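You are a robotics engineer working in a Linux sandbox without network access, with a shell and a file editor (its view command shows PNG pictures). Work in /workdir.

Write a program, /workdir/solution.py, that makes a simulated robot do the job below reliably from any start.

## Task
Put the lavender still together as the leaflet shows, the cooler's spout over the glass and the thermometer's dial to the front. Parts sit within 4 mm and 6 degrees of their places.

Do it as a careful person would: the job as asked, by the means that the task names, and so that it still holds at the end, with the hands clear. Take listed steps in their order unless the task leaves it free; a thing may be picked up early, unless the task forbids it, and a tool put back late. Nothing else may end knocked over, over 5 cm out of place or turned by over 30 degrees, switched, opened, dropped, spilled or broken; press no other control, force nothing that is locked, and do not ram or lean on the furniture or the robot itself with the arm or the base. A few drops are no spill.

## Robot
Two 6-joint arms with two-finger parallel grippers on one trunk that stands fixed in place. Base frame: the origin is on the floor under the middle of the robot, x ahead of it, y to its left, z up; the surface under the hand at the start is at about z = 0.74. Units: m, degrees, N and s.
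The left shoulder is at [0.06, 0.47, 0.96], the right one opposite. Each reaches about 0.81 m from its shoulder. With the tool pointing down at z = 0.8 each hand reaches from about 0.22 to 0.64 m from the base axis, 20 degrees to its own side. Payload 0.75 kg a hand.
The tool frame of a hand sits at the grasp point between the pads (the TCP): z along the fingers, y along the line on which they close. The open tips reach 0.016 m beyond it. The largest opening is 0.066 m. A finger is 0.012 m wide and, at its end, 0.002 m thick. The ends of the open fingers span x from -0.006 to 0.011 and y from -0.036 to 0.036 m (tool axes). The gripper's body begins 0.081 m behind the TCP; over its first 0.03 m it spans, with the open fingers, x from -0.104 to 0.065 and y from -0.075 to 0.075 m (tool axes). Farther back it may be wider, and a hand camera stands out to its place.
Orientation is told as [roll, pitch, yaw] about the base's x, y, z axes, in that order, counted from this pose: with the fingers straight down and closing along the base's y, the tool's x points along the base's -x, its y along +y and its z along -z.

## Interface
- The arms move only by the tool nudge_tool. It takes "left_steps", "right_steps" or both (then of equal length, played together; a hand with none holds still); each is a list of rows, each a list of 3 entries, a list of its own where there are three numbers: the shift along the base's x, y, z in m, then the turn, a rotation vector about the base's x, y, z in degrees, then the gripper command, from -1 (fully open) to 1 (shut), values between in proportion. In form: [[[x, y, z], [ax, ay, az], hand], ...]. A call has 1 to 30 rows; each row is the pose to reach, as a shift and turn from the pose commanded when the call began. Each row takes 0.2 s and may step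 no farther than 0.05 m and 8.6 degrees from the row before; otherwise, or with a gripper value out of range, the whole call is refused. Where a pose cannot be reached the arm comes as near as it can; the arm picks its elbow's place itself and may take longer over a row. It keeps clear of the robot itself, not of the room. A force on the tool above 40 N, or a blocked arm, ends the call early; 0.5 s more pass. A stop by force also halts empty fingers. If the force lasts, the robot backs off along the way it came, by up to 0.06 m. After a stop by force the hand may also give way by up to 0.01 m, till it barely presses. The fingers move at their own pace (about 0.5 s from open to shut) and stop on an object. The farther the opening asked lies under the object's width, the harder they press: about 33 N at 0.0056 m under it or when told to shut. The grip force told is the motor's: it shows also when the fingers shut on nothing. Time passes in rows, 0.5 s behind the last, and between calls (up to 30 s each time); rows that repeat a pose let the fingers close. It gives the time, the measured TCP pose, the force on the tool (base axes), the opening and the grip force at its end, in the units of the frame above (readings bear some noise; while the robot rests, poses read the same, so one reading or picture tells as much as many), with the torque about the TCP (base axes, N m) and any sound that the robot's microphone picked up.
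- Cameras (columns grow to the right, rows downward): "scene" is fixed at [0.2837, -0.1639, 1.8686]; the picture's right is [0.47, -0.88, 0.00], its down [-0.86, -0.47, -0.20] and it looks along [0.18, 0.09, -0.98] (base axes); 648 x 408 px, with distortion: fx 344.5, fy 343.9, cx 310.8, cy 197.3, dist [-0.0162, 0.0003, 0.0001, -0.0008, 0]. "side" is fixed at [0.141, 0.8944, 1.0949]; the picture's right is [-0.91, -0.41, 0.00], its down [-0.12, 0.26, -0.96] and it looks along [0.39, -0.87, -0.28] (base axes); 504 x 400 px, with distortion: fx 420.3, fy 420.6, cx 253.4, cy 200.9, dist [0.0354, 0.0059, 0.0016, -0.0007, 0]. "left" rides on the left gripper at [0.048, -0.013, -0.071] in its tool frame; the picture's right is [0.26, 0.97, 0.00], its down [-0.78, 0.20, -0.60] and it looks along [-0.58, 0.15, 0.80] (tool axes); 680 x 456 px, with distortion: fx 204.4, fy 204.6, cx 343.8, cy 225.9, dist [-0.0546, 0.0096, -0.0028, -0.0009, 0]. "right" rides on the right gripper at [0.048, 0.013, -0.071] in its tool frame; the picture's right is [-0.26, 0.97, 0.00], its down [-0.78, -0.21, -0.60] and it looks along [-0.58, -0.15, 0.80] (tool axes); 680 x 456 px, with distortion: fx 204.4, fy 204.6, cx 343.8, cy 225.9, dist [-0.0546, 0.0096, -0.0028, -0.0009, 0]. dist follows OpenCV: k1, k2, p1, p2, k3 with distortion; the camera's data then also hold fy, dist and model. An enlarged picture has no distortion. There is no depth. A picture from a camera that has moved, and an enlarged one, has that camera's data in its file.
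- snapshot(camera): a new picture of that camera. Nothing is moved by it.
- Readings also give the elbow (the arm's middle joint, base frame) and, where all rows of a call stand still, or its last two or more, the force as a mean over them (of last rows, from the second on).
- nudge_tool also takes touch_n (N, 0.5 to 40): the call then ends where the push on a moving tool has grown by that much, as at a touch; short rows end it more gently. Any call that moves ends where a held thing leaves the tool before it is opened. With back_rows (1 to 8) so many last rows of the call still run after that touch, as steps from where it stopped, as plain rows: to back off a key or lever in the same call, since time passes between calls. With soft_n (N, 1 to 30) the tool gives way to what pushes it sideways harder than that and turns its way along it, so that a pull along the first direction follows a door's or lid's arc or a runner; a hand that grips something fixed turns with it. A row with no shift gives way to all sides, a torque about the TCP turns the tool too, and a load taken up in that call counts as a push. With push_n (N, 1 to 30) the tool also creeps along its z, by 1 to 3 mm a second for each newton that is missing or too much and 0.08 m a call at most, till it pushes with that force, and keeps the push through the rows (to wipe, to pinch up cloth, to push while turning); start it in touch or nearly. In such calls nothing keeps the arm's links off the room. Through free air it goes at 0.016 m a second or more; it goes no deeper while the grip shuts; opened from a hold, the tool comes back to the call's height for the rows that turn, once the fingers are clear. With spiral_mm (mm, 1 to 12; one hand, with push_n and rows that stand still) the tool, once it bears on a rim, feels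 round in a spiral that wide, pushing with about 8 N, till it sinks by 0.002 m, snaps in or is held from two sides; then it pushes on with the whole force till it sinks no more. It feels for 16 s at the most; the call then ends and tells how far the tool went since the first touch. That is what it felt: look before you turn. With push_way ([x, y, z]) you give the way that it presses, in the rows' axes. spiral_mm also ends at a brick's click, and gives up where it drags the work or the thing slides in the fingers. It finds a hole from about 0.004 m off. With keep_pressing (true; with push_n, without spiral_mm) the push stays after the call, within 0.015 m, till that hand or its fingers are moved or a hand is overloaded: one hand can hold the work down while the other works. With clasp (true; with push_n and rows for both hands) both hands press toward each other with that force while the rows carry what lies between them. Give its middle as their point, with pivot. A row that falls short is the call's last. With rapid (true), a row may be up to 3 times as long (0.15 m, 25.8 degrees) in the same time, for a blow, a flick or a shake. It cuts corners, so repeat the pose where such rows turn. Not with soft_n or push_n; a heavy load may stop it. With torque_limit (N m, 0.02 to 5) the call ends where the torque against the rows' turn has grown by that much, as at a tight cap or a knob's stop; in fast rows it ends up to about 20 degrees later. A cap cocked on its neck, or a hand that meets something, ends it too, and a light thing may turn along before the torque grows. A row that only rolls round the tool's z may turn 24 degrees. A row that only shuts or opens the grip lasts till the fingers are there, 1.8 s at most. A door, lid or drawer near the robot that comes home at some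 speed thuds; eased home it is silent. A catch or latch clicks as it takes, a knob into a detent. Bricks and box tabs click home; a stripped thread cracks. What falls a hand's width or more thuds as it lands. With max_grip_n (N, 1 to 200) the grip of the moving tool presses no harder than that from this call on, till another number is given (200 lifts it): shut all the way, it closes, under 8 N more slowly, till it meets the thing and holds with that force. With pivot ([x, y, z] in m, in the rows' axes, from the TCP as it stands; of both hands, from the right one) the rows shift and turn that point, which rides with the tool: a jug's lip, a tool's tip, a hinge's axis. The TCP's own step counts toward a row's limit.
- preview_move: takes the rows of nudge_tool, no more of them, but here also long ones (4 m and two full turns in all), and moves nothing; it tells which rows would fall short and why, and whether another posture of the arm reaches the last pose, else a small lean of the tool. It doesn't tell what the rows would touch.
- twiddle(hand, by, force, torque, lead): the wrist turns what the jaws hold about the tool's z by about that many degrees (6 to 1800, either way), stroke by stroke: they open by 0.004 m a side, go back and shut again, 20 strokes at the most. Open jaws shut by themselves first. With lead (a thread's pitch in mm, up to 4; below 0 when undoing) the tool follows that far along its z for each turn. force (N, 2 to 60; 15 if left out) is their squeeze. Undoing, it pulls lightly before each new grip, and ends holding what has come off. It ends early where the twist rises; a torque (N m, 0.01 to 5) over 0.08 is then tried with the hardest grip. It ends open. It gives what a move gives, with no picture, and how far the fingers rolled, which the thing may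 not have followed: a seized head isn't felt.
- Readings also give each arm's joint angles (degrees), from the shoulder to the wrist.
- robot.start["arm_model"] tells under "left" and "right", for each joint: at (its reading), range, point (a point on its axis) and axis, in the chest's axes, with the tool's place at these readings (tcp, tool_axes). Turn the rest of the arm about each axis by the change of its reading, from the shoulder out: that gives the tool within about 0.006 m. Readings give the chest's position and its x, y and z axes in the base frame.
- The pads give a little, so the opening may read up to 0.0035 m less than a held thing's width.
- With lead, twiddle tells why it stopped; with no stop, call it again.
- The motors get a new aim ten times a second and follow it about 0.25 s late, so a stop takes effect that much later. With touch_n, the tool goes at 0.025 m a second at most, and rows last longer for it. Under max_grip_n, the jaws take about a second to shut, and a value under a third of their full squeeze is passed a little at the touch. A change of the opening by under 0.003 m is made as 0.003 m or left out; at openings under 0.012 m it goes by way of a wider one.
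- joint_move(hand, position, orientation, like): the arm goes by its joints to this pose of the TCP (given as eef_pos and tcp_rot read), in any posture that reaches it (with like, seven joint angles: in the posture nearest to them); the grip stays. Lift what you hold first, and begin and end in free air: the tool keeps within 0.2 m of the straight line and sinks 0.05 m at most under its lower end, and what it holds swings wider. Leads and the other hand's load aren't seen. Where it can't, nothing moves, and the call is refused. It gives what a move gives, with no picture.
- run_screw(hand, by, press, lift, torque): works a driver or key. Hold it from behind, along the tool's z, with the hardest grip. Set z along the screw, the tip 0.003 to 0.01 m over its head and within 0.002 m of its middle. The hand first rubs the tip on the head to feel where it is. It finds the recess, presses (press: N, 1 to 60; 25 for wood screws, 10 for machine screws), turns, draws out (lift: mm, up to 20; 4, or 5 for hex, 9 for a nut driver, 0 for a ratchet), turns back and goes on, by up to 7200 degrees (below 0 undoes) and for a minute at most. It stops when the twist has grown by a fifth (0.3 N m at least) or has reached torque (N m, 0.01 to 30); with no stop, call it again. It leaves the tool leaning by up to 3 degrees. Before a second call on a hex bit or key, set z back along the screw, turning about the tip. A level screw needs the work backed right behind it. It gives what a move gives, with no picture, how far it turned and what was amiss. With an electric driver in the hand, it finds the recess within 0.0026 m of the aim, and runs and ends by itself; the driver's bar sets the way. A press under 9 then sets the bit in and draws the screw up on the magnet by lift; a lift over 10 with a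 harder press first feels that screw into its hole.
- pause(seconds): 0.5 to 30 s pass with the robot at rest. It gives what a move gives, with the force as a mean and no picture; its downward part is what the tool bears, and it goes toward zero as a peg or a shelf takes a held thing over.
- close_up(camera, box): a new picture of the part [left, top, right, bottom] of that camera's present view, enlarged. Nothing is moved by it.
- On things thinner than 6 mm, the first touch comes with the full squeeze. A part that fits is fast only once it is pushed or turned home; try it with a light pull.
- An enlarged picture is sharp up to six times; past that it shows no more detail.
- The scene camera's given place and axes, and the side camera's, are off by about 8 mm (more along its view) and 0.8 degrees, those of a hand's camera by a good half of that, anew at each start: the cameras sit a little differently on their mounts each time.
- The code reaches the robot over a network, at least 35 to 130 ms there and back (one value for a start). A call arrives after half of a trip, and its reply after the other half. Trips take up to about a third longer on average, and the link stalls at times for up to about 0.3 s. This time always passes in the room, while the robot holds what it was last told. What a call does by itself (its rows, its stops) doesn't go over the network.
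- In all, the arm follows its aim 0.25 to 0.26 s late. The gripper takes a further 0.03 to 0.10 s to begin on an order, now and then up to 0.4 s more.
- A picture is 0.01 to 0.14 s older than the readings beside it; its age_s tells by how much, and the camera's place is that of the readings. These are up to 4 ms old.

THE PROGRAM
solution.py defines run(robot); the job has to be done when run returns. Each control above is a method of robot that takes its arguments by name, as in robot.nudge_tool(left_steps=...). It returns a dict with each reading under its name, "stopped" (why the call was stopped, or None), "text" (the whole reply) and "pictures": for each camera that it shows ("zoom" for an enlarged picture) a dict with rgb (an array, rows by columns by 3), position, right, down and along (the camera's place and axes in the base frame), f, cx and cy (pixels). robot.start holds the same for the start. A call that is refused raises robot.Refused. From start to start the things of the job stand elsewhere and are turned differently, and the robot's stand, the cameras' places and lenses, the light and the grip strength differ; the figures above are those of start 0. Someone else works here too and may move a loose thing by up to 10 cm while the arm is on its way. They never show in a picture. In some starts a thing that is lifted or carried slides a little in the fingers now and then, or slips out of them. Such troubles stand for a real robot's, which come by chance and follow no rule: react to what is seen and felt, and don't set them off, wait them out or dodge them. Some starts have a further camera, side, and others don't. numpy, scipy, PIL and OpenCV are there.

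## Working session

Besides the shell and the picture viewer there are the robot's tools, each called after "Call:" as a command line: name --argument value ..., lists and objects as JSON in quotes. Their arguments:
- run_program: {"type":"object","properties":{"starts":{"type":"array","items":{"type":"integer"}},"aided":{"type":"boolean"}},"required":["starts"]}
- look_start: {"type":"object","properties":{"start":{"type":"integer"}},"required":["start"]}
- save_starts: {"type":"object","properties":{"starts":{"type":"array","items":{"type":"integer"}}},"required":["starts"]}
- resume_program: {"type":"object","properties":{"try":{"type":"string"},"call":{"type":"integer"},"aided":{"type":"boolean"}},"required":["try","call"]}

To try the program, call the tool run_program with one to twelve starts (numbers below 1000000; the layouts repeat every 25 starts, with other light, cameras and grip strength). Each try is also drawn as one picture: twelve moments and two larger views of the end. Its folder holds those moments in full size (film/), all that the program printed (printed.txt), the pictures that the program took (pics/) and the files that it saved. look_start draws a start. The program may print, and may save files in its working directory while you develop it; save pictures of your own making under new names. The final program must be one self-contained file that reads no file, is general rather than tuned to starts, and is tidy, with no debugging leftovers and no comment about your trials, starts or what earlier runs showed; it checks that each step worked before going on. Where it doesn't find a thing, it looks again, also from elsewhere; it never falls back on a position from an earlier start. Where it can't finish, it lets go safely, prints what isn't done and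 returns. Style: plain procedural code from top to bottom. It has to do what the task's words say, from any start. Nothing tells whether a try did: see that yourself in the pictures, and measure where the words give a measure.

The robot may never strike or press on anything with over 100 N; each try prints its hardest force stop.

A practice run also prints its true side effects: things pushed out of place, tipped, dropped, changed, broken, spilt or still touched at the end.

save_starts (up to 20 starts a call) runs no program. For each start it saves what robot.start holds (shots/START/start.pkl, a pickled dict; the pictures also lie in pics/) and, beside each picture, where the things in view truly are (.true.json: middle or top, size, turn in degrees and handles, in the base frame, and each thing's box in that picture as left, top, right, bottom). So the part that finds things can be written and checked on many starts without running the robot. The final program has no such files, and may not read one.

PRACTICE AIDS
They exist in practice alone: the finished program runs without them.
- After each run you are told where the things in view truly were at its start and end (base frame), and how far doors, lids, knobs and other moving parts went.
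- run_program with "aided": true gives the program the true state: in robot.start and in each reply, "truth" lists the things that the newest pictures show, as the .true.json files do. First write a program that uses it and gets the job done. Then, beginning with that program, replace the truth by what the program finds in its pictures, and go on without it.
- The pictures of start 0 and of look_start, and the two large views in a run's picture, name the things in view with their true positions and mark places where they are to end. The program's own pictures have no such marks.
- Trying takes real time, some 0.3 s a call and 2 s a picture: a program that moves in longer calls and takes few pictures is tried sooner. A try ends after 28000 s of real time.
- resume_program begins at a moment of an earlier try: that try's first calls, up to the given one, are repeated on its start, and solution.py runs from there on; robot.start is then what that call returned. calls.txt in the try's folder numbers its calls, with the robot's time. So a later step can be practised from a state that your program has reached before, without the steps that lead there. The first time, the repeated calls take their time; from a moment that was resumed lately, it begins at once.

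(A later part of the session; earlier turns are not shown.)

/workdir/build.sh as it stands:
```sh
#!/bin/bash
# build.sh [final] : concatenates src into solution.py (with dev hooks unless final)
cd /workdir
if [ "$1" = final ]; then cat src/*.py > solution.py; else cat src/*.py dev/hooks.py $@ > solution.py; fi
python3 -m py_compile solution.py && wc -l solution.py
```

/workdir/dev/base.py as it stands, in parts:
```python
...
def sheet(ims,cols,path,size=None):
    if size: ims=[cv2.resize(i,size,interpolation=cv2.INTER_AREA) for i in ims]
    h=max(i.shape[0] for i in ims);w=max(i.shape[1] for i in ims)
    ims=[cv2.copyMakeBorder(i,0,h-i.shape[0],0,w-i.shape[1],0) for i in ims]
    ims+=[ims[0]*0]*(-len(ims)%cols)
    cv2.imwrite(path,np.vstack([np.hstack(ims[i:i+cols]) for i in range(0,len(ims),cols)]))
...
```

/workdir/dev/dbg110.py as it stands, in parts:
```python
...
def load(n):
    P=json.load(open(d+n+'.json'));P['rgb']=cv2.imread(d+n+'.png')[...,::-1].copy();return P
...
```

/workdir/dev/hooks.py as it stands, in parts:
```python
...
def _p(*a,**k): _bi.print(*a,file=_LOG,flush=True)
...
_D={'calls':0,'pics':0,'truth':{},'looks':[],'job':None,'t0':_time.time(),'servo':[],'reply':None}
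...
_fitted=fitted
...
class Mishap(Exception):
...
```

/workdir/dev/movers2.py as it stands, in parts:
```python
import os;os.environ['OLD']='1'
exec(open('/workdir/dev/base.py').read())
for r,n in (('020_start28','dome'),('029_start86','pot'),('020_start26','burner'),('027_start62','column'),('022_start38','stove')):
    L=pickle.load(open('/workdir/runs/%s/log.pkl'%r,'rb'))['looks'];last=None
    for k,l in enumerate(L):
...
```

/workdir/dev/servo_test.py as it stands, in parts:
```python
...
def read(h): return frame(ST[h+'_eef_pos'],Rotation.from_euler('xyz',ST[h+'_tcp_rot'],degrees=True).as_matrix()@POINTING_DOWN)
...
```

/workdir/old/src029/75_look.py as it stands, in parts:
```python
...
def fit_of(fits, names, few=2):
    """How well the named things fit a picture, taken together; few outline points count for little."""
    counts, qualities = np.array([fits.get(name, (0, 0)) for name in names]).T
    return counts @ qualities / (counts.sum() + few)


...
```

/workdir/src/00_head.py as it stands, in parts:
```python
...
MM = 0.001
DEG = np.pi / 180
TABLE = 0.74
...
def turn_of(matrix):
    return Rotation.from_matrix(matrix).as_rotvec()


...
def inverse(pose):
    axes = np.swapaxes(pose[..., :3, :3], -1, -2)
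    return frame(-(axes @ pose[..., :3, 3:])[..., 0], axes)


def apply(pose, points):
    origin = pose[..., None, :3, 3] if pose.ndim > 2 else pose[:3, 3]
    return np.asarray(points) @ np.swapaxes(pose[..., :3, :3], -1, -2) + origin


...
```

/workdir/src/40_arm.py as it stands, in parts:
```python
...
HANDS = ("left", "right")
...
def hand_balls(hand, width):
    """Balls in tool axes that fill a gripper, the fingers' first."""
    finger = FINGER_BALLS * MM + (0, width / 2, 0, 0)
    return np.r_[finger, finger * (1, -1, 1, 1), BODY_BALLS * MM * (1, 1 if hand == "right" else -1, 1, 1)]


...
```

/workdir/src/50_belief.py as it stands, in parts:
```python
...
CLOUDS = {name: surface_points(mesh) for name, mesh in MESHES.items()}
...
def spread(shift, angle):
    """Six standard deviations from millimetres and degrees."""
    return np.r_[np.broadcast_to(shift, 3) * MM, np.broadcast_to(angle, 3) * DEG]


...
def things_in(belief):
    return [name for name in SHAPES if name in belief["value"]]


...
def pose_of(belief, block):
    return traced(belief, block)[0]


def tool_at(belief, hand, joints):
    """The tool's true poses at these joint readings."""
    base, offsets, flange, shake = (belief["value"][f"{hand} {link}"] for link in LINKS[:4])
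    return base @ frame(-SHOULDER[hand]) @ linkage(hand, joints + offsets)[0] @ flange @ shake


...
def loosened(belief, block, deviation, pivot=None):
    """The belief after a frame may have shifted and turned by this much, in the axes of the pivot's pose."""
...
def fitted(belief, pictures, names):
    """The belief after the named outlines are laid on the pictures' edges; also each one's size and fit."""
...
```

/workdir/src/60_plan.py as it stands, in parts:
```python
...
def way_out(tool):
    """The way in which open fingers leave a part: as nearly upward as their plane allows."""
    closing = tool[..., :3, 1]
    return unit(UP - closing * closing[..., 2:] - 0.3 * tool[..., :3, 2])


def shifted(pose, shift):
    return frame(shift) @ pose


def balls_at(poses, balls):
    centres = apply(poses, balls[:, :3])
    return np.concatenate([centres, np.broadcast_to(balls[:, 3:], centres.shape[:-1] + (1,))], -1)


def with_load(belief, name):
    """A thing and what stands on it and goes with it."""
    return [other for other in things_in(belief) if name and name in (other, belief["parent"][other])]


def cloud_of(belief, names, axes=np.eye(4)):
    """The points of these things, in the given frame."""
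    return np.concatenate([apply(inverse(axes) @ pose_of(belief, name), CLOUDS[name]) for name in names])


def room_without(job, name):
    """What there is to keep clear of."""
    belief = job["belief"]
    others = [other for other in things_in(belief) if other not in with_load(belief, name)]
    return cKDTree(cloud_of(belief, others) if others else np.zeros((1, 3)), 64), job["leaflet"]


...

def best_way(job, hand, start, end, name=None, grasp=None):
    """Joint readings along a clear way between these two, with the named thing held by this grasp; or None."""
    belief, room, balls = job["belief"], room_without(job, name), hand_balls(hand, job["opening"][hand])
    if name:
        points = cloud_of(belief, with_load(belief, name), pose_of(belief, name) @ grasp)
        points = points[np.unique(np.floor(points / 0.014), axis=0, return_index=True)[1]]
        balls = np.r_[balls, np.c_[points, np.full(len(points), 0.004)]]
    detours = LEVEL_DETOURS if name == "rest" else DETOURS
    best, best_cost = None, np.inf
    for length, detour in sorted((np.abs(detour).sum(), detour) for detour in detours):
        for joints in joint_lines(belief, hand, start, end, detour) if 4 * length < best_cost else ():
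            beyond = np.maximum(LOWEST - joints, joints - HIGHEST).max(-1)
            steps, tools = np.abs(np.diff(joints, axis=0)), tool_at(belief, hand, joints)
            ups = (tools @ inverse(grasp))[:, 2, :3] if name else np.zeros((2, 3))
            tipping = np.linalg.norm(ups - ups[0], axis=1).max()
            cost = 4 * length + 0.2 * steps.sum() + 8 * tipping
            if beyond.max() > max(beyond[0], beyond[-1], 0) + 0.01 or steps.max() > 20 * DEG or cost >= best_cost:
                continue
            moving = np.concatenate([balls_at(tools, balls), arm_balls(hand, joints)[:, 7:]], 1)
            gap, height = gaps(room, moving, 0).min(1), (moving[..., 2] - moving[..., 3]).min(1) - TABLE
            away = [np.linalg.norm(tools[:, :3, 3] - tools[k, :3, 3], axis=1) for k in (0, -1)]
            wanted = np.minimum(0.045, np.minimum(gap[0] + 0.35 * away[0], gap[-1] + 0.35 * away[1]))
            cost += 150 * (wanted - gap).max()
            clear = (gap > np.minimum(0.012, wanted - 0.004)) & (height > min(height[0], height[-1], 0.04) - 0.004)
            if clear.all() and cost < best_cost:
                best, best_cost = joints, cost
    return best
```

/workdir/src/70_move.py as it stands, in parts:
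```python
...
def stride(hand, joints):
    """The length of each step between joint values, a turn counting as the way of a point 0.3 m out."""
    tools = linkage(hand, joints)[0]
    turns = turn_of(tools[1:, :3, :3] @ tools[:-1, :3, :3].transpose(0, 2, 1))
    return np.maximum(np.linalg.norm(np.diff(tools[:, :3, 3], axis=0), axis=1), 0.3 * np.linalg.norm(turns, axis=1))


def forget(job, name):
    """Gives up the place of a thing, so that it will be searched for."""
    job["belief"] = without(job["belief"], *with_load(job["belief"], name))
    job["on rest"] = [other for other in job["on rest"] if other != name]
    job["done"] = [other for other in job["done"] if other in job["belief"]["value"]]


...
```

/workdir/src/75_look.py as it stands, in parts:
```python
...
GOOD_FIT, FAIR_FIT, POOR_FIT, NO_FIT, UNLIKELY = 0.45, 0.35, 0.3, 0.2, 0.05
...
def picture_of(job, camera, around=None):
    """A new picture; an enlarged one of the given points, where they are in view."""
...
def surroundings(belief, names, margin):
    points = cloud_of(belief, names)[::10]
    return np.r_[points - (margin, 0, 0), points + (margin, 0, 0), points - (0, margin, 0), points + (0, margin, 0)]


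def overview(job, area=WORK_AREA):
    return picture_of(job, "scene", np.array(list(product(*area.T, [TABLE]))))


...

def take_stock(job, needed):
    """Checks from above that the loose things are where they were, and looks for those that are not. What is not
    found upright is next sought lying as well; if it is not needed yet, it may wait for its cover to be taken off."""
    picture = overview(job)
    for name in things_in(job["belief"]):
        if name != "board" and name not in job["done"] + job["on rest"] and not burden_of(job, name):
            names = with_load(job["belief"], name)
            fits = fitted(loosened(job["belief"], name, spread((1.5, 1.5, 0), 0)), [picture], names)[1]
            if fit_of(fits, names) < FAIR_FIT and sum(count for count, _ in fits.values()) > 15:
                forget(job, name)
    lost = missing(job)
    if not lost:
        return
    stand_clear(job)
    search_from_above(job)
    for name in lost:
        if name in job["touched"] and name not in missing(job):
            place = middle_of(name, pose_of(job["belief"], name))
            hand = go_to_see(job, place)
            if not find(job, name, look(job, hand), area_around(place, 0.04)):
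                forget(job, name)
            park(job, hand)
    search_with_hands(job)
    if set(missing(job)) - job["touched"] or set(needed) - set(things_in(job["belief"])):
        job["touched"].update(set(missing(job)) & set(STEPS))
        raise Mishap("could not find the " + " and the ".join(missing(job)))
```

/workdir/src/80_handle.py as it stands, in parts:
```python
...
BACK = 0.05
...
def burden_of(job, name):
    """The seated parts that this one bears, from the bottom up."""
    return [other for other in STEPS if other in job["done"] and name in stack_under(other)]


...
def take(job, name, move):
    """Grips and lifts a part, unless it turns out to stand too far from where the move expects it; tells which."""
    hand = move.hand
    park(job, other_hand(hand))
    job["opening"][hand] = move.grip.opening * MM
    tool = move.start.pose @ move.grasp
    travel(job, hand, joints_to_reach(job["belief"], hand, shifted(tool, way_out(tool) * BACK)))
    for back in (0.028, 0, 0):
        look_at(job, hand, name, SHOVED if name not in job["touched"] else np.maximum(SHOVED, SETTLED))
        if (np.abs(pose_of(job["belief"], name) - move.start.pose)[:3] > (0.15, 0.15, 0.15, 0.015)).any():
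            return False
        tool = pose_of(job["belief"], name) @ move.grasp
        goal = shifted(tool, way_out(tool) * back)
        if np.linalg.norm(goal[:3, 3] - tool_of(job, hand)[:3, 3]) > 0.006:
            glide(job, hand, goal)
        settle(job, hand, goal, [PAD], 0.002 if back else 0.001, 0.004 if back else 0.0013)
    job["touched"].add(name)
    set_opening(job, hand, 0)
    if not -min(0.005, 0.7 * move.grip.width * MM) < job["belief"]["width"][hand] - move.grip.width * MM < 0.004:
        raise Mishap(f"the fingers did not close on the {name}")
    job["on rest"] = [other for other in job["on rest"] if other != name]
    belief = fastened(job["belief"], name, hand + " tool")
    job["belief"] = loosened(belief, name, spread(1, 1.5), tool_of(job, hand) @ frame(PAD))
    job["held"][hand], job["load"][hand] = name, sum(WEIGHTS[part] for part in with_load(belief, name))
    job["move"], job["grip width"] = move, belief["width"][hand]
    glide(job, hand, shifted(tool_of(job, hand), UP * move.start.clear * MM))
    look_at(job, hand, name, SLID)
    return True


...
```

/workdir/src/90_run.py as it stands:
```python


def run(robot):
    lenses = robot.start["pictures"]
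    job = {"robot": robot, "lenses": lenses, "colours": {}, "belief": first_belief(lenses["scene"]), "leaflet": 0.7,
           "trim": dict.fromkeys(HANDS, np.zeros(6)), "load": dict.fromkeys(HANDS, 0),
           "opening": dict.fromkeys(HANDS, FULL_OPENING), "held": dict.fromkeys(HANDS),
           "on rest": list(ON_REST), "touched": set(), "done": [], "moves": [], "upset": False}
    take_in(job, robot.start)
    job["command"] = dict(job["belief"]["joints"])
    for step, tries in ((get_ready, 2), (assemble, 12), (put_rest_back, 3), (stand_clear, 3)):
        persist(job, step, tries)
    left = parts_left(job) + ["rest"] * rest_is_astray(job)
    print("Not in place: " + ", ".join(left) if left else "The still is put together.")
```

```bash
cd /workdir && python3 - <<'E'
import re
def sub(path,a,b):
    s=open(path).read();assert s.count(a)==1,(path,a);open(path,'w').write(s.replace(a,b))
sub('src/75_look.py','''def take_stock(job, needed):
    """Checks from above that the loose things are where they were, and looks for those that are not. What is not
    found upright is next sought lying as well; if it is not needed yet, it may wait for its cover to be taken off."""
    picture = overview(job)
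    for name in things_in(job["belief"]):
        if name != "board" and name not in job["done"] + job["on rest"] and not burden_of(job, name):
            names = with_load(job["belief"], name)
            fits = fitted(loosened(job["belief"], name, spread((1.5, 1.5, 0), 0)), [picture], names)[1]
            if fit_of(fits, names) < FAIR_FIT and sum(count for count, _ in fits.values()) > 15:
                forget(job, name)
''','''def loose_things(job):
    return [name for name in things_in(job["belief"])
            if name not in ["board"] + job["done"] + job["on rest"] and not burden_of(job, name)]


def is_gone(belief, pictures, name, least):
    """Whether the pictures show a thing's place, and the thing fits there less well than this."""
    names = with_load(belief, name)
    fits = fitted(loosened(belief, name, spread((1.5, 1.5, 0), 0)), pictures, names)[1]
    return fit_of(fits, names) < least and sum(count for count, _ in fits.values()) > 15


def check_neighbours(job, name):
    """Makes sure that nothing around a part was moved while the hand came; a neighbour is doubted only once."""
    belief, place = job["belief"], pose_of(job["belief"], name)[:3, 3]
    near = [other for other in loose_things(job) if other != name and (name, other) not in job["doubted"]
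            and np.linalg.norm(cloud_of(belief, [other]) - place, axis=1).min() < 0.3]
    pictures = [picture_of(job, camera, surroundings(belief, near, 0.02)) for camera in HANDS + ("scene",) if near]
    for other in near:
        if is_gone(belief, pictures, other, NO_FIT):
            job["doubted"].add((name, other))
            forget(job, other)
            raise Mishap(f"the {other} is no longer where it was")


def take_stock(job, needed):
    """Checks from above that the loose things are where they were, and looks for those that are not. What is not
    found upright is next sought lying as well; if it is not needed yet, it may wait for its cover to be taken off."""
    picture = overview(job)
    for name in loose_things(job):
        if is_gone(job["belief"], [picture], name, FAIR_FIT):
            forget(job, name)
''')
sub('src/80_handle.py','''way_out(tool) * BACK)))
    for back''','''way_out(tool) * BACK)))
    check_neighbours(job, name)
    for back''')
sub('src/90_run.py','''"touched": set(), "done"''','''"touched": set(), "doubted": set(), "done"''')
sub('src/60_plan.py','''            cost += 150 * (wanted - gap).max()
''','''            aloft = np.minimum(0.12, np.minimum(height[0] + 0.6 * away[0], height[-1] + 0.6 * away[1]))
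            cost += 150 * (wanted - gap).max() + (0 if name else 50 * (aloft - height).max())
''')
sub('src/60_plan.py','''    """Joint readings along a clear way between these two, with the named thing held by this grasp; or None."""
''','''    """Joint readings along a clear way between these two, with the named thing held by this grasp; or None.
    A load is carried low, an empty hand above all the loose things."""
''')
E
grep -n '"doubted": set' src/90_run.py | awk '{print length}'; cat dev/inject2.py; cat dev/digest.sh
cat > dev/t_aloft.py <<'E'
import os;os.environ['OLD']='1'
exec(open('/workdir/dev/base.py').read())
new=best_way
src=open('/workdir/old/src030/60_plan.py').read();exec(src[src.index('def best_way'):]);old=best_way
for r in sys.argv[1:]:
    L=pickle.load(open('/workdir/runs/%s/log.pkl'%r,'rb'))['looks']
    prev={};name=None
    for l in L:
        b=l[2];h=l[1]['camera']
        if l[5]!=name and h in HANDS and l[5] and not l[4][h] and h in prev:
            name=l[5];job={'belief':b,'opening':{h:.066},'leaflet':.74};out=[]
            for f in (old,new):
                t=time.time();w=f(job,h,prev[h],b['joints'][h]);t=time.time()-t
                if w is None: out.append('none');continue
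                T=tool_at(b,h,w);low=(lambda B:(B[...,2]-B[...,3]).min(1))(balls_at(T,hand_balls(h,.066)))-TABLE
                d=[np.linalg.norm(T[:,:2,3]-T[k,:2,3],axis=1) for k in(0,-1)];mid=(d[0]>.06)&(d[1]>.06)
                out.append('low %3.0f top %3.0f len %3.0f %.1fs'%(low[mid].min(initial=1)/MM,low.max()/MM,stride(h,w).sum()/MM,t))
            print(r,name,h,'ends %.0f %.0f'%(low[0]/MM,low[-1]/MM),' | '.join(out))
        for k in HANDS: prev[k]=b['joints'][k]
E
python3 dev/t_aloft.py 023_start44 023_start46
```

```text
115

# ======== fault injection (dev only): the stove is seated turned, the coil is dropped
_I={}
_seat_of=seat_of
def seat_of(job,name):
    s=_seat_of(job,name)
    if _I['until'] in job['done']: _I['turn']=0
    if _I['turn'] and name=='stove': s=s._replace(pose=s.pose@frame(axes=about('z',_I['turn']*DEG)))
    return s
_travel=travel
def travel(job,hand,joints):
    name=job['held'][hand]
    if name in _I['drop']:
        f=_I['drop'].pop(name);b=job['belief']
        way=best_way(job,hand,b['joints'][hand],joints,name,inverse(b['value'][name]))
        if way is not None and f>2: follow(job,hand,way[:f],0.028)
        _p('   INJECT drop',name,f,_vs_truth(job,name))
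        set_opening(job,hand,min(FULL_OPENING,b['width'][hand]+0.008));set_opening(job,hand,0)
        check_hold(job,hand,'left the tool')
    return _travel(job,hand,joints)
_run2=run
def run(robot):
    r=np.random.default_rng(int(abs(robot.start['left_eef_pos'][0])*1e4)+int(abs(robot.start['right_eef_pos'][1])*1e4))
    _I['turn']=int(r.choice([10,-10]));_I['until']=['pot','dome'][r.integers(2)]
    _I['drop']={'coil':int(r.choice([5,7,9]))}
    print(_I);_p(_I)
    _run2(robot)
#!/bin/bash
# digest.sh run : per start: failed lowers, mishaps, far fits
for d in runs/$1_start*; do echo "== $d lowers failed: $(awk '/\] put /{n=$4} /lower False/{printf "%s ",n}' $d/log.txt)"; grep "MISHAP\|STOPPED\|Traceback\|seated .* False" $d/log.txt | grep -v "seated .* False.*[0-9][0-9]\." | cut -c1-130;  grep -A1 "FAR inhand" $d/log.txt | grep -v "^--" | paste - - | sed 's/  */ /g; s/refind//; s/at \[[^]]*\]//' | cut -c1-170; done
023_start44 burner left ends 57 34 low 1000 top  57 len  23 0.0s | low 1000 top  57 len  23 0.0s
023_start44 glass right ends 299 74 low 139 top 314 len 616 0.1s | low 139 top 314 len 616 0.1s
023_start44 stove left ends 306 89 low 154 top 327 len 535 0.0s | low 154 top 327 len 535 0.0s
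023_start44 pedestal right ends 298 100 low 127 top 302 len 549 0.1s | low 146 top 315 len 569 0.1s
023_start44 pot left ends 306 118 low 144 top 310 len 679 0.1s | low 144 top 310 len 679 0.1s
023_start44 bucket right ends 298 111 low 142 top 302 len 480 0.1s | low 142 top 302 len 480 0.1s
023_start44 column left ends 307 73 low 100 top 310 len 598 0.1s | low 120 top 321 len 607 0.1s
023_start44 coil right ends 297 135 low 168 top 302 len 416 0.1s | low 179 top 303 len 380 0.0s
023_start44 sieve right ends 298 92 low 116 top 301 len 675 0.1s | low 134 top 309 len 661 0.1s
023_start44 dome left ends 244 118 low 271 top 297 len 382 0.1s | low 271 top 297 len 382 0.1s
023_start44 pipe right ends 298 87 low 105 top 298 len 1480 0.1s | low 125 top 305 len 1437 0.1s
023_start44 rest right ends 267 124 low 136 top 284 len 590 0.3s | low 136 top 284 len 590 0.3s
023_start44 dial left ends 307 85 low 164 top 330 len 754 0.1s | low 164 top 330 len 754 0.1s
023_start44 rest right ends 298 122 low 168 top 298 len 297 0.0s | low 168 top 298 len 297 0.0s
023_start46 burner left ends 58 34 low 1000 top  58 len  24 0.0s | low 1000 top  58 len  24 0.0s
023_start46 glass right ends 293 74 low 103 top 298 len 619 0.1s | low 121 top 310 len 639 0.1s
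023_start46 stove left ends 300 89 low 133 top 304 len 444 0.1s | low 133 top 304 len 444 0.1s
023_start46 pedestal right ends 296 99 low 138 top 300 len 495 0.1s | low 138 top 300 len 495 0.1s
023_start46 pot left ends 299 120 low 145 top 302 len 582 0.1s | low 145 top 302 len 582 0.1s
023_start46 bucket right ends 295 111 low 155 top 299 len 399 0.1s | low 155 top 299 len 399 0.1s
023_start46 column left ends 299 72 low 100 top 303 len 582 0.1s | low 119 top 313 len 590 0.1s
023_start46 coil right ends 295 137 low 153 top 299 len 714 0.1s | low 152 top 298 len 648 0.0s
023_start46 sieve right ends 295 92 low 121 top 299 len 616 0.1s | low 139 top 310 len 602 0.1s
023_start46 dome left ends 243 118 low 216 top 279 len 330 0.1s | low 216 top 279 len 330 0.0s
023_start46 pipe right ends 295 114 low 182 top 327 len 604 0.1s | low 182 top 327 len 604 0.1s
023_start46 rest right ends 288 125 low 167 top 330 len 574 0.3s | low 251 top 374 len 600 0.3s
023_start46 dial left ends 299 71 low 164 top 321 len 831 0.1s | low 164 top 321 len 831 0.1s
023_start46 rest right ends 295 124 low 169 top 295 len 293 0.0s | low 169 top 295 len 293 0.0s
```

```bash
cd /workdir && cp old/src030/60_plan.py src/60_plan.py && cat > dev/inject3.py <<'E'

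# ======== dev only: how well a moved neighbour would be told
_is_gone=is_gone
_rng=np.random.default_rng(1)
def _score(belief,pictures,name):
    names=with_load(belief,name)
    fits=_fitted(loosened(belief,name,spread((1.5,1.5,0),0)),pictures,names)[1]
    return '%d:%d'%(sum(c for c,_ in fits.values()),100*fit_of(fits,names))
def is_gone(belief,pictures,name,least):
    if len(pictures)>1:
        s=[]
        for d in (0.03,0.06,0.09):
            for _ in range(20):
                a=_rng.uniform(0,6.3);p=shifted(pose_of(belief,name),np.array([np.cos(a),np.sin(a),0])*d)
                if room_without({'belief':belief,'leaflet':1},name)[0].query(apply(p,CLOUDS[name][::7]))[0].min()>0.008: break
            s.append(_score(dict(belief,value={**belief['value'],name:p}),pictures,name))
        _p('   NEIGH',_D.get('name'),name,_score(belief,pictures,name),'|',*s,'| each',*[_score(belief,[P],name) for P in pictures])
    return _is_gone(belief,pictures,name,least)
E
./build.sh dev/inject3.py
```

```text
2150 solution.py
```

Call:
run_program --starts '[110,28,86,90]' --aided true

```text
start 110: the program ran to its end; ended at 970 s after 568 calls; force stops 0; side effects: none; picture: runs/032_start110/film.png
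truly, at the start (base frame, m): spirit burner middle [0.678, 0.329, 0.761], turned -108.0 degrees; stove ring middle [0.396, 0.414, 0.769], turned -85.0 degrees; still pot middle [0.388, 0.243, 0.784], turned 15.0 degrees; still column middle [0.552, 0.391, 0.765], turned -75.0 degrees; lavender sieve middle [0.452, -0.377, 0.771], turned -77.0 degrees; onion dome middle [0.562, 0.28, 0.783], turned -66.0 degrees; catch glass middle [0.578, -0.425, 0.766], turned -97.0 degrees; cooler pedestal middle [0.583, -0.304, 0.777], turned -122.0 degrees; cooler bucket middle [0.412, -0.241, 0.782], turned -110.0 degrees; cooling coil middle [0.36, -0.353, 0.792], turned -64.0 degrees; swan neck pipe middle [0.683, -0.255, 0.821], turned -94.0 degrees; dial thermometer middle [0.692, -0.125, 0.788], turned -94.0 degrees; pipe rest middle [0.684, -0.238, 0.79], turned -94.0 degrees
truly, at the end (base frame, m): spirit burner middle [0.531, 0.084, 0.777], turned -117.0 degrees; stove ring middle [0.531, 0.084, 0.785], turned -90.0 degrees; still pot middle [0.53, 0.084, 0.85], turned 90.0 degrees; still column middle [0.53, 0.085, 0.911], turned -64.0 degrees; lavender sieve middle [0.532, 0.084, 0.926], turned -42.0 degrees; onion dome middle [0.53, 0.085, 0.971], turned -46.0 degrees; catch glass middle [0.47, -0.084, 0.782], turned -86.0 degrees; cooler pedestal middle [0.531, -0.084, 0.793], turned -112.0 degrees; cooler bucket middle [0.52, -0.084, 0.867], turned -90.0 degrees; cooling coil middle [0.532, -0.083, 0.887], turned -96.0 degrees; swan neck pipe middle [0.531, 0.001, 0.994], turned -89.0 degrees; dial thermometer middle [0.53, 0.086, 1.057], turned -90.0 degrees
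The still is put together.
END 568 calls 300 pics 1127s cpu 238s

start 28: the program ran to its end; ended at 1019 s after 573 calls; force stops 0; side effects: none; picture: runs/032_start28/film.png
truly, at the start (base frame, m): spirit burner middle [0.649, 0.436, 0.761], turned -78.0 degrees; stove ring middle [0.431, 0.457, 0.769], turned -82.0 degrees; still pot middle [0.396, 0.249, 0.784], turned -15.0 degrees; still column middle [0.549, 0.39, 0.765], turned -102.0 degrees; lavender sieve middle [0.441, -0.456, 0.771], turned -63.0 degrees; onion dome middle [0.581, 0.263, 0.783], turned -99.0 degrees; catch glass middle [0.591, -0.434, 0.766], turned -83.0 degrees; cooler pedestal middle [0.606, -0.356, 0.777], turned -89.0 degrees; cooler bucket middle [0.528, -0.23, 0.782], turned -104.0 degrees; cooling coil middle [0.42, -0.362, 0.792], turned -96.0 degrees; swan neck pipe middle [0.771, -0.296, 0.821], turned -60.0 degrees; dial thermometer middle [0.706, -0.183, 0.788], turned -60.0 degrees
truly, at the end (base frame, m): spirit burner middle [0.53, 0.084, 0.777], turned -87.0 degrees; stove ring middle [0.531, 0.085, 0.785], turned -90.0 degrees; still pot middle [0.532, 0.084, 0.85], turned -90.0 degrees; still column middle [0.532, 0.084, 0.911], turned -94.0 degrees; lavender sieve middle [0.53, 0.084, 0.926], turned -19.0 degrees; onion dome middle [0.531, 0.085, 0.971], turned -89.0 degrees; catch glass middle [0.469, -0.084, 0.782], turned -83.0 degrees; cooler pedestal middle [0.531, -0.085, 0.793], turned -92.0 degrees; cooler bucket middle [0.519, -0.085, 0.867], turned -90.0 degrees; cooling coil middle [0.531, -0.084, 0.887], turned -91.0 degrees; swan neck pipe middle [0.531, 0.0, 0.994], turned -90.0 degrees; dial thermometer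 middle [0.531, 0.085, 1.057], turned -90.0 degrees
Mishap: the pedestal is no longer where it was
The still is put together.
END 573 calls 303 pics 1146s cpu 236s

start 86: the program ran to its end; ended at 1052 s after 593 calls; force stops 0; side effects: none; picture: runs/032_start86/film.png
truly, at the start (base frame, m): spirit burner middle [0.664, 0.413, 0.761], turned -83.0 degrees; stove ring middle [0.457, 0.411, 0.769], turned -76.0 degrees; still pot middle [0.404, 0.263, 0.784], turned 6.0 degrees; still column middle [0.587, 0.427, 0.765], turned -98.0 degrees; lavender sieve middle [0.505, -0.47, 0.771], turned -93.0 degrees; onion dome middle [0.592, 0.224, 0.783], turned -97.0 degrees; catch glass middle [0.575, -0.471, 0.766], turned -62.0 degrees; cooler pedestal middle [0.562, -0.366, 0.777], turned -111.0 degrees; cooler bucket middle [0.393, -0.247, 0.782], turned -59.0 degrees; cooling coil middle [0.52, -0.284, 0.792], turned -84.0 degrees; swan neck pipe middle [0.732, -0.312, 0.821], turned -64.0 degrees; dial thermometer middle [0.674, -0.195, 0.788], turned -64.0 degrees
truly, at the end (base frame, m): spirit burner middle [0.531, 0.085, 0.777], turned -92.0 degrees; stove ring middle [0.53, 0.084, 0.785], turned -90.0 degrees; still pot middle [0.53, 0.084, 0.85], turned 91.0 degrees; still column middle [0.53, 0.084, 0.911], turned -97.0 degrees; lavender sieve middle [0.529, 0.084, 0.926], turned -43.0 degrees; onion dome middle [0.531, 0.085, 0.971], turned -77.0 degrees; catch glass middle [0.469, -0.083, 0.782], turned -52.0 degrees; cooler pedestal middle [0.53, -0.085, 0.793], turned -110.0 degrees; cooler bucket middle [0.52, -0.085, 0.867], turned -90.0 degrees; cooling coil middle [0.53, -0.083, 0.887], turned -90.0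 degrees; swan neck pipe middle [0.53, 0.001, 0.994], turned -90.0 degrees; dial thermometer middle [0.53, 0.086, 1.057], turned -91.0 degrees
Mishap: the pedestal is not where it should be
The still is put together.
END 593 calls 319 pics 1219s cpu 240s

start 90: the program ran to its end; ended at 2168 s after 984 calls; force stops 0; side effects: none; picture: runs/032_start90/film.png
truly, at the start (base frame, m): spirit burner middle [0.689, 0.309, 0.761], turned -72.0 degrees; stove ring middle [0.338, 0.422, 0.769], turned -59.0 degrees; still pot middle [0.369, 0.229, 0.784], turned 38.0 degrees; still column middle [0.511, 0.377, 0.765], turned -115.0 degrees; lavender sieve middle [0.451, -0.482, 0.771], turned -109.0 degrees; onion dome middle [0.544, 0.26, 0.783], turned -111.0 degrees; catch glass middle [0.63, -0.471, 0.766], turned -69.0 degrees; cooler pedestal middle [0.626, -0.365, 0.777], turned -73.0 degrees; cooler bucket middle [0.596, -0.242, 0.782], turned -61.0 degrees; cooling coil middle [0.4, -0.299, 0.792], turned -66.0 degrees; swan neck pipe middle [0.716, -0.272, 0.821], turned -89.0 degrees; dial thermometer middle [0.714, -0.141, 0.788], turned -89.0 degrees; pipe rest middle [0.716, -0.254, 0.79], turned -89.0 degrees
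truly, at the end (base frame, m): spirit burner middle [0.53, 0.085, 0.777], turned -82.0 degrees; stove ring middle [0.531, 0.084, 0.785], turned -17.0 degrees; still pot middle [0.558, 0.067, 0.858], turned 79.0 degrees; still column middle [0.524, 0.691, 0.768], turned 52.0 degrees; lavender sieve middle [0.451, -0.482, 0.771], turned -109.0 degrees; onion dome middle [0.544, 0.26, 0.783], turned -111.0 degrees; catch glass middle [0.467, -0.086, 0.782], turned -60.0 degrees; cooler pedestal middle [0.531, -0.085, 0.793], turned -63.0 degrees; cooler bucket middle [0.521, -0.084, 0.867], turned -89.0 degrees; cooling coil middle [0.4, -0.299, 0.792], turned -66.0 degrees; swan neck pipe middle [0.716, -0.272, 0.821], turned -89.0 degrees; dial thermometer middle [0.714, -0.141, 0.788], turned -89.0 degrees
Mishap: the stove is not where it should be
Mishap: the column is not where it should be
Mishap: could not find the stove
Mishap: the pot is no longer where it was
Mishap: the column is no longer where it was
Mishap: the stove is not where it should be
Mishap: could not find the stove
Mishap: there is no way to move the stove
Mishap: there is no way to move the stove
Mishap: there is no way to move the stove
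Mishap: there is no way to move the stove
Mishap: there is no way to move the stove
Not in place: stove, pot, column, coil, sieve, dome, pipe, dial
END 984 calls 767 pics 3140s cpu 1354s
```

```bash
cd /workdir && grep -n "MISHAP\|\] take \|\] put \|lower \|seated\|forget\|STOPPED\|set_down\|set_aside\|read_turn" runs/032_start90/log.txt | cut -c1-170 | head -90
```

```text
16:   seated burner False [159.  223.7 -16.1]
18:[44 92s] take burner
42:[57 117s] put burner
66:   lower True
73:   seated burner True [ 0.3 -0.3  0.5]
75:   seated glass False [ 161.8 -385.6  -16. ]
76:[77 155s] take glass
102:[92 184s] put glass
126:   lower True
133:   seated glass True [-0.7 -0.4  0.1]
135:   seated stove False [-191.8  337.4  -16. ]
136:[114 220s] take stove
148:[122 237s] forget stove
149:   MISHAP 122 the stove is not where it should be
162:   seated stove False [-174.   430.   -16.1]
163:[132 252s] take stove
187:[145 275s] put stove
210:   lower True
217:   seated stove True [0.4 0.1 0. ]
219:   seated pedestal False [  95.5 -279.7  -15.9]
220:[165 317s] take pedestal
246:[181 348s] put pedestal
269:   lower True
276:   seated pedestal True [0.8 0.5 0. ]
278:   seated pot False [-162.1  143.8  -65.9]
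279:[199 380s] take pot
302:[212 408s] put pot
325:   lower True
332:   seated pot True [-0.9  1.1  0.2]
336:   read_turn stove at [527.2  81.1  16.1] tilt 0.1 yaw 60 | est-true [-2.9 -4.9  0. ] foot 16 tilt 0 yaw 60.0
337:   seated stove True [-0.   0.7  0.1]
342:   read_turn bucket at [ 601.5 -241.8   -0.1] tilt 0.0 yaw 29 | est-true [-3.7 -4.9  0.4] foot 0 tilt 0 yaw 29.0
343:   seated bucket False [  74.8 -151.9  -85.1]
344:[236 462s] take bucket
368:[250 488s] put bucket
392:   lower True
399:   seated bucket True [0.9 0.9 0.1]
404:   read_turn bucket at [528.4 -89.1  85.1] tilt 0.2 yaw 0 | est-true [-3.2 -5.2  0.5] foot 85 tilt 0 yaw 1.0
405:   seated bucket True [0.9 1.  0.1]
407:   seated column False [ -19.   290.6 -146.3]
408:[274 537s] take column
430:[286 559s] put column
453:   lower True
464:[307 600s] forget column
465:   MISHAP 307 the column is not where it should be
473:[313 609s] forget stove
474:[313 609s] forget pot
499:[366 815s] forget column
527:   MISHAP 450 could not find the stove
535:[454 1142s] forget pot
536:[454 1142s] forget column
559:[507 1323s] forget column
576:   seated stove False [-22.1 124.7  32.7]
578:[556 1508s] take stove
581:[561 1529s] forget pot
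582:   MISHAP 561 the pot is no longer where it was
593:[570 1545s] forget stove
634:   seated stove False [15.4 73.9 35.5]
636:[678 1960s] take stove
639:[683 1980s] forget column
640:   MISHAP 683 the column is no longer where it was
651:[692 1998s] forget stove
652:[692 1998s] forget pot
675:[743 2195s] forget column
685:   seated stove False [-72.2  55.4  47.6]
687:[768 2311s] take stove
696:[775 2337s] forget stove
697:   MISHAP 775 the stove is not where it should be
708:[784 2354s] forget pot
709:[784 2354s] forget column
732:[836 2540s] forget column
752:   MISHAP 888 could not find the stove
772:   seated stove False [-1.7  1.5  1.1]
774:[924 2856s] take stove
788:   seated stove False [1.4 0.5 9.6]
790:[940 2892s] forget pot
797:   seated stove False [1.4 0.5 9.6]
799:   MISHAP 953 there is no way to move the stove
807:   seated stove False [1.4 0.5 9.6]
809:   MISHAP 957 there is no way to move the stove
817:[961 3001s] forget stove
823:   seated stove False [ 0.5 -0.1  0.5]
825:   MISHAP 973 there is no way to move the stove
833:   seated stove False [ 0.7 -0.3  0.1]
835:   MISHAP 977 there is no way to move the stove
843:   seated stove False [ 0.7 -0.3  0. ]
845:   MISHAP 981 there is no way to move the stove
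```

View /workdir/runs/032_start90/film.png

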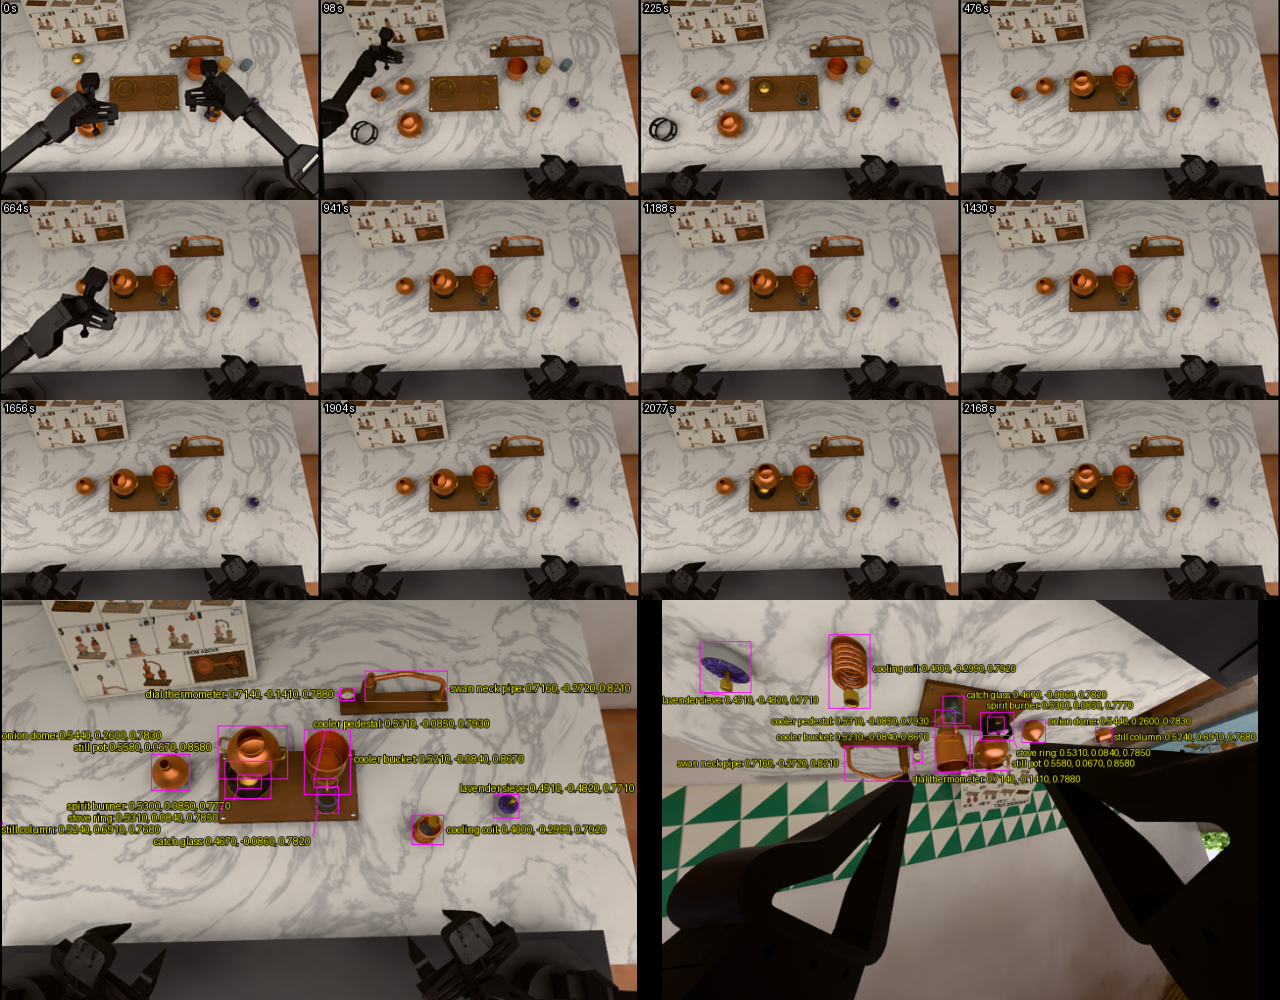

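```bash
cd /workdir && sed -n 406,480p runs/032_start90/log.txt | cut -c1-200
```

```text
[273 532s] take_stock
   seated column False [ -19.   290.6 -146.3]
[274 537s] take column
   plan left 0.8 az-59 t24 r0 -> az-50 t25 r0 pot [527.4  81.2 886.2]
   NEIGH column dome 582:80 | 590:7 479:3 288:2 | each 251:81 92:84 240:73
   look164 left boa16:39 res11:86 bur4:35 sto28:58 pot27:78 buc4:88 dom72:75 pip15:80 dia13:75 | tool [0.1 0.1 0. ]
     refind 162 near 0.71 far 0.71
       column at [510.4 372.3  -0.1] tilt 0.0 yaw 0 | est-true [-0.6 -4.7 -0.1] foot 0 tilt 0 yaw -25.0
   glide miss [-0.6  0.6 -0.6] F [0.2, 1.1, -1.3]
   settle 0: 0.9,-0.5 -> 0.9,-0.5  trim [0.0, 0.0, 0.0, 0.0, 0.0, 0.0]
   look165 left boa11:56 res13:83 bur3:56 sto26:67 pot37:77 dom72:72 pip16:76 dia11:82 | tool [ 0.1  0.3 -0.2]
     refind 161 near 0.70 far 0.71
       column at [510.4 372.5  -0.1] tilt 0.0 yaw 0 | est-true [-0.6 -4.5 -0.1] foot 0 tilt 0 yaw -25.0
   glide miss [-0.1  0.7  0.5] F [-3.7, -0.7, 0.4]
   settle 0: 0.8,0.5 -> 0.8,0.5  trim [0.0, 0.0, 0.0, 0.0, 0.0, 0.0]
   look166 left res7:79 bur3:65 sto17:74 pot43:75 dom61:74 pip16:73 | tool [-0.2  0.1 -0.1]
     refind 160 near 0.75 far 0.75
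       column at [510.2 372.5  -0.1] tilt 0.0 yaw 0 | est-true [-0.8 -4.5 -0.1] foot 0 tilt 0 yaw -25.0
   settle 0: 0.8,0.4 -> 0.8,0.4  trim [0.0, 0.0, 0.0, 0.0, 0.0, 0.0]
   opening 0.0 -> 54.6 force 20.4
   glide miss [-0.5  0.7 -2.7] F [3.7, 0.5, -3.6]
   look167 left boa3:46 res14:84 sto12:76 pot25:79 dom47:65 pip14:79 dia12:83 | tool [ 0.  -0.1  0.3]
     refind 165 near 0.73 far 0.72 inhand [0.1 0.4 0.1] [ 0.3 -1.1 -0.1]
       column at [510.1 372.8  32.4] tilt 0.9 yaw -0 | est-true [ 0.1 -4.8 -0.6] foot 32 tilt 0 yaw -25.0
[286 559s] put column
   look168 left boa156:82 gla76:56 ped16:38 pot109:72 buc79:67 coi113:67 sie17:57 pip26:77 | tool [ 0.1 -0.  -0.2]
   look169 right sto12:86 pot188:82 buc101:76 dom41:87 | tool [ 0.2  0.3 -0.1]
     refind 286 near 0.77 far 0.77 inhand [-0.1  0.   0.1] [-0.1  0.4  0. ]
       column at [527.   80.4 178.7] tilt 0.5 yaw 10 | est-true [-1.9 -4.8 -0.3] foot 178 tilt 1 yaw -15.0
   settle 2: 1.0,4.5 -> 1.0,-3.3  trim [0.08, -0.19, 0.35, -0.11, -0.33, 0.15]
   look170 left boa160:81 gla77:53 ped16:35 pot119:74 buc72:69 coi113:66 sie15:66 pip29:80 | tool [-0.2  0.  -0. ]
   look171 right boa21:84 sto14:85 pot196:82 buc104:77 dom44:87 | tool [0.1 0.1 0. ]
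     refind 285 near 0.76 far 0.77 inhand [-0.  -0.  -0.1] [-0.1  0.1  0. ]
       column at [526.4  81.7 171.1] tilt 0.4 yaw 10 | est-true [-1.6 -4.5  0.1] foot 171 tilt 1 yaw -15.0
   glide miss [ 0.2 -0.6  3.2] F [1.9, -0.7, -0.1]
   settle 1: 0.8,3.2 -> 0.7,0.5  trim [0.09, -0.14, 0.41, -0.09, -0.36, 0.1]
   look172 left boa175:80 res2:80 gla81:54 pot132:73 buc64:68 coi124:70 sie11:64 pip32:78 | tool [-0.1 -0.2 -0.1]
   look173 right boa40:87 sto21:84 pot196:82 buc106:78 dom50:87 | tool [0.1 0.1 0. ]
     refind 254 near 0.75 far 0.76 inhand [-0.1 -0.  -0. ] [-0.   0.2 -0. ]
       column at [527.   81.5 158.8] tilt 0.1 yaw 10 | est-true [-2.  -4.6 -0.2] foot 159 tilt 0 yaw -15.0
   settle 0: 0.7,0.6 -> 0.7,0.6  trim [0.09, -0.14, 0.41, -0.09, -0.36, 0.1]
   glide miss [-0.   0.6  3.5] F [0.2, -0.8, -0.3]
   settle 1: 0.4,3.0 -> 1.2,1.5  trim [0.07, 0.03, 0.25, -0.07, -0.22, 0.1]
   look174 left boa186:81 res7:88 gla81:56 ped14:53 pot147:75 buc58:76 coi127:64 sie10:64 pip36:73 | tool [-0.2  0.3 -0. ]
   look175 right boa45:86 bur2:49 sto34:65 pot192:82 buc110:78 dom53:87 | tool [0.1 0.1 0. ]
     refind 240 near 0.77 far 0.77 inhand [ 0. -0. -0.] [-0.   0.1  0. ]
       column at [527.7  82.4 146.7] tilt 0.3 yaw 10 | est-true [-1.4 -4.7 -0.3] foot 146 tilt 0 yaw -14.0
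   lower True
   opening 66.0 -> 65.6 force 0.1
   glide miss [ 0.7 -1.1 -3.3] F [3.8, -3.0, -1.4]
   look176 left boa140:75 res35:88 gla72:49 ped11:32 buc91:65 coi121:63 sie11:64 pip41:81 dia18:74 | tool [-0.5  0.7 -0.3]
   look177 right boa46:83 bur2:40 sto34:63 buc109:77 dom54:87 | tool [0.  0.1 0.1]
     refind FAILED 226 near 0.05 far 0.08
       column at [527.7  82.5 146.7] tilt 0.3 yaw 10 | est-true [  25.6 -580.6  143.7] foot -5 tilt 90 yaw -38.0
   look178 left boa142:75 res36:88 gla72:50 buc91:63 coi116:66 sie11:64 pip41:81 dia18:74 | tool [-0.   0.2  0.1]
   look179 right boa45:85 sto34:62 buc108:77 dom54:87 | tool [ 0.1 -0.   0. ]
     refind FAILED 230 near 0.06 far 0.17 FAR
       column at [527.7  82.5 146.7] tilt 0.3 yaw 10 | est-true [   6.6 -604.6  143.7] foot -11 tilt 90 yaw 142.0
[307 600s] forget column
   MISHAP 307 the column is not where it should be
[307 600s] free_hands
   opening 66.0 -> 65.6 force 0.0
   glide miss [ 0.4 -1.  -6.8] F [9.0, -7.1, 1.7]
[310 606s] look_over
   look180 left boa349:59 res29:88 gla124:63 ped44:57 buc182:76 pip101:85 dia30:80 | tool [ 0.2 -0.2 -0.3]
   look181 right boa387:71 res65:88 gla123:60 ped27:66 buc189:76 dom60:87 pip30:70 dia45:64 | tool [-0.3 -0.1 -0. ]
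   look182 scene boa377:75 res29:88 gla107:69 ped18:64 buc168:70 dom24:84
[313 609s] forget stove
[313 609s] forget pot
   look_over gla353:64 sto336:18 ped89:60 pot520:13 buc537:74
[313 609s] take_stock
   find pot False 
   find stove False 
   find column True column at [581.3 -73.   66.1] tilt 174.4 yaw 10 | est-true [  59.7 -763.8   13.3] foot -9 tilt 90 yaw 142.0
   find pot False 
```

```bash
cd /workdir && cat > dev/dbg90.py <<'E'
exec(open('/workdir/dev/base.py').read())
r='/workdir/runs/032_start90/'
D=pickle.load(open(r+'log.pkl','rb'));L={l[0]:l for l in D['looks']}
files=sorted(glob.glob(r+'pics/*.json'))
def pic(l):
    for f in files:
        j=json.load(open(f))
        if np.allclose(j['position'],l[1]['position']) and abs(j['f']-l[1]['f'])<1e-6 and abs(j['cx']-l[1]['cx'])<1e-6 and j.get('age_s')==l[1].get('age_s'): return f[:-5]+'.png'
ims=[]
for n in (172,174,175,176,177,181):
    f=pic(L[n]);print(n,f);ims.append(cv2.imread(f))
sheet(ims,3,'/tmp/d90.png',(560,376))
b=L[175][3];T=pose_of(b,'left tool');C=pose_of(b,'column')
print('tool in column',(inverse(C)@T)[:3].round(4)*[1,1,1,1000])
print('way_out',way_out(T))
for s in D['servo']:
    if 296<=s[5]<=309:
        t=tool_at(b,'left',s[3]);c=tool_at(b,'left',s[2])
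        print(s[5],s[0],s[1],'pos',((t[:3,3]-T[:3,3])/MM),'in tool',(inverse(T)@t)[:3,3]/MM,'turn',turn_of(T[:3,:3].T@t[:3,:3])/DEG,'cmd',(inverse(T)@c[-1])[:3,3]/MM,'F',s[4])
for n in (174,176,178):
    print(n,{k:(v['centre'],v['tilt']) for k,v in L[n][6].items() if k in('pot','column','stove')})
E
python3 dev/dbg90.py; sed -n 298,312p runs/032_start90/calls.txt
```

```text
172 /workdir/runs/032_start90/pics/335_left.png
174 /workdir/runs/032_start90/pics/339_left.png
175 /workdir/runs/032_start90/pics/340_zoom.png
176 /workdir/runs/032_start90/pics/343_left.png
177 /workdir/runs/032_start90/pics/344_zoom.png
181 /workdir/runs/032_start90/pics/352_zoom.png
tool in column [[-0.45  0.87  0.21 -0.1 ]
 [ 0.79  0.5  -0.36 -1.  ]
 [-0.42  0.   -0.91 41.7 ]]
way_out [-0.07  0.07  1.  ]
298 left column pos [ 0.1  -0.56  1.54] in tool [-1.09 -0.27 -1.19] turn [ 0.14 -0.4   0.08] cmd [ -9.7    0.75 -12.84] F [0.2, -0.8, -0.3]
299 left column pos [0. 0. 0.] in tool [0. 0. 0.] turn [0. 0. 0.] cmd [ -9.77   0.55 -12.35] F [-9.0, 6.8, -2.8]
302 left None pos [-0.49 -0.21  0.09] in tool [ 0.1  -0.51 -0.15] turn [ 0.1  0.1 -0. ] cmd [ -9.77   0.55 -12.35] F [-2.4, 2.8, -1.0]
303 left None pos [-3.25  2.1  46.56] in tool [-15.97  -0.71 -43.91] turn [0.23 0.29 0.  ] cmd [-24.04  -0.16 -61.55] F [3.8, -3.0, -1.4]
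308 left None pos [-3.55  2.48 47.35] in tool [-15.85  -0.68 -44.83] turn [0.23 0.39 0.01] cmd [-24.04  -0.16 -61.55] F [2.3, -1.4, -1.2]
309 left None pos [-6.65  5.2  90.23] in tool [-29.94  -0.91 -85.53] turn [ 0.31  0.89 -0.06] cmd [ -38.73   -0.52 -106.54] F [9.0, -7.1, 1.7]
174 {'stove': ([0.53, 0.086, 0.785], 0), 'pot': ([0.53, 0.086, 0.85], 0), 'column': ([0.529, 0.087, 0.912], 0)}
176 {'stove': ([0.529, 0.085, 0.785], 0), 'pot': ([0.531, 0.083, 0.853], 20), 'column': ([0.493, 0.652, 0.768], 90)}
178 {'stove': ([0.529, 0.085, 0.785], 0), 'pot': ([0.531, 0.083, 0.853], 20), 'column': ([0.516, 0.681, 0.768], 90)}
298 514.5 s nudge_tool
299 515.8 s nudge_tool
300 515.9 s snapshot
301 516.1 s close_up
302 519.4 s nudge_tool
303 522.9 s nudge_tool
304 523.0 s snapshot
305 523.3 s close_up
306 524.0 s snapshot
307 524.4 s close_up
308 526.9 s nudge_tool
309 530.3 s nudge_tool
310 535.4 s nudge_tool
311 535.5 s close_up
312 535.9 s close_up
```

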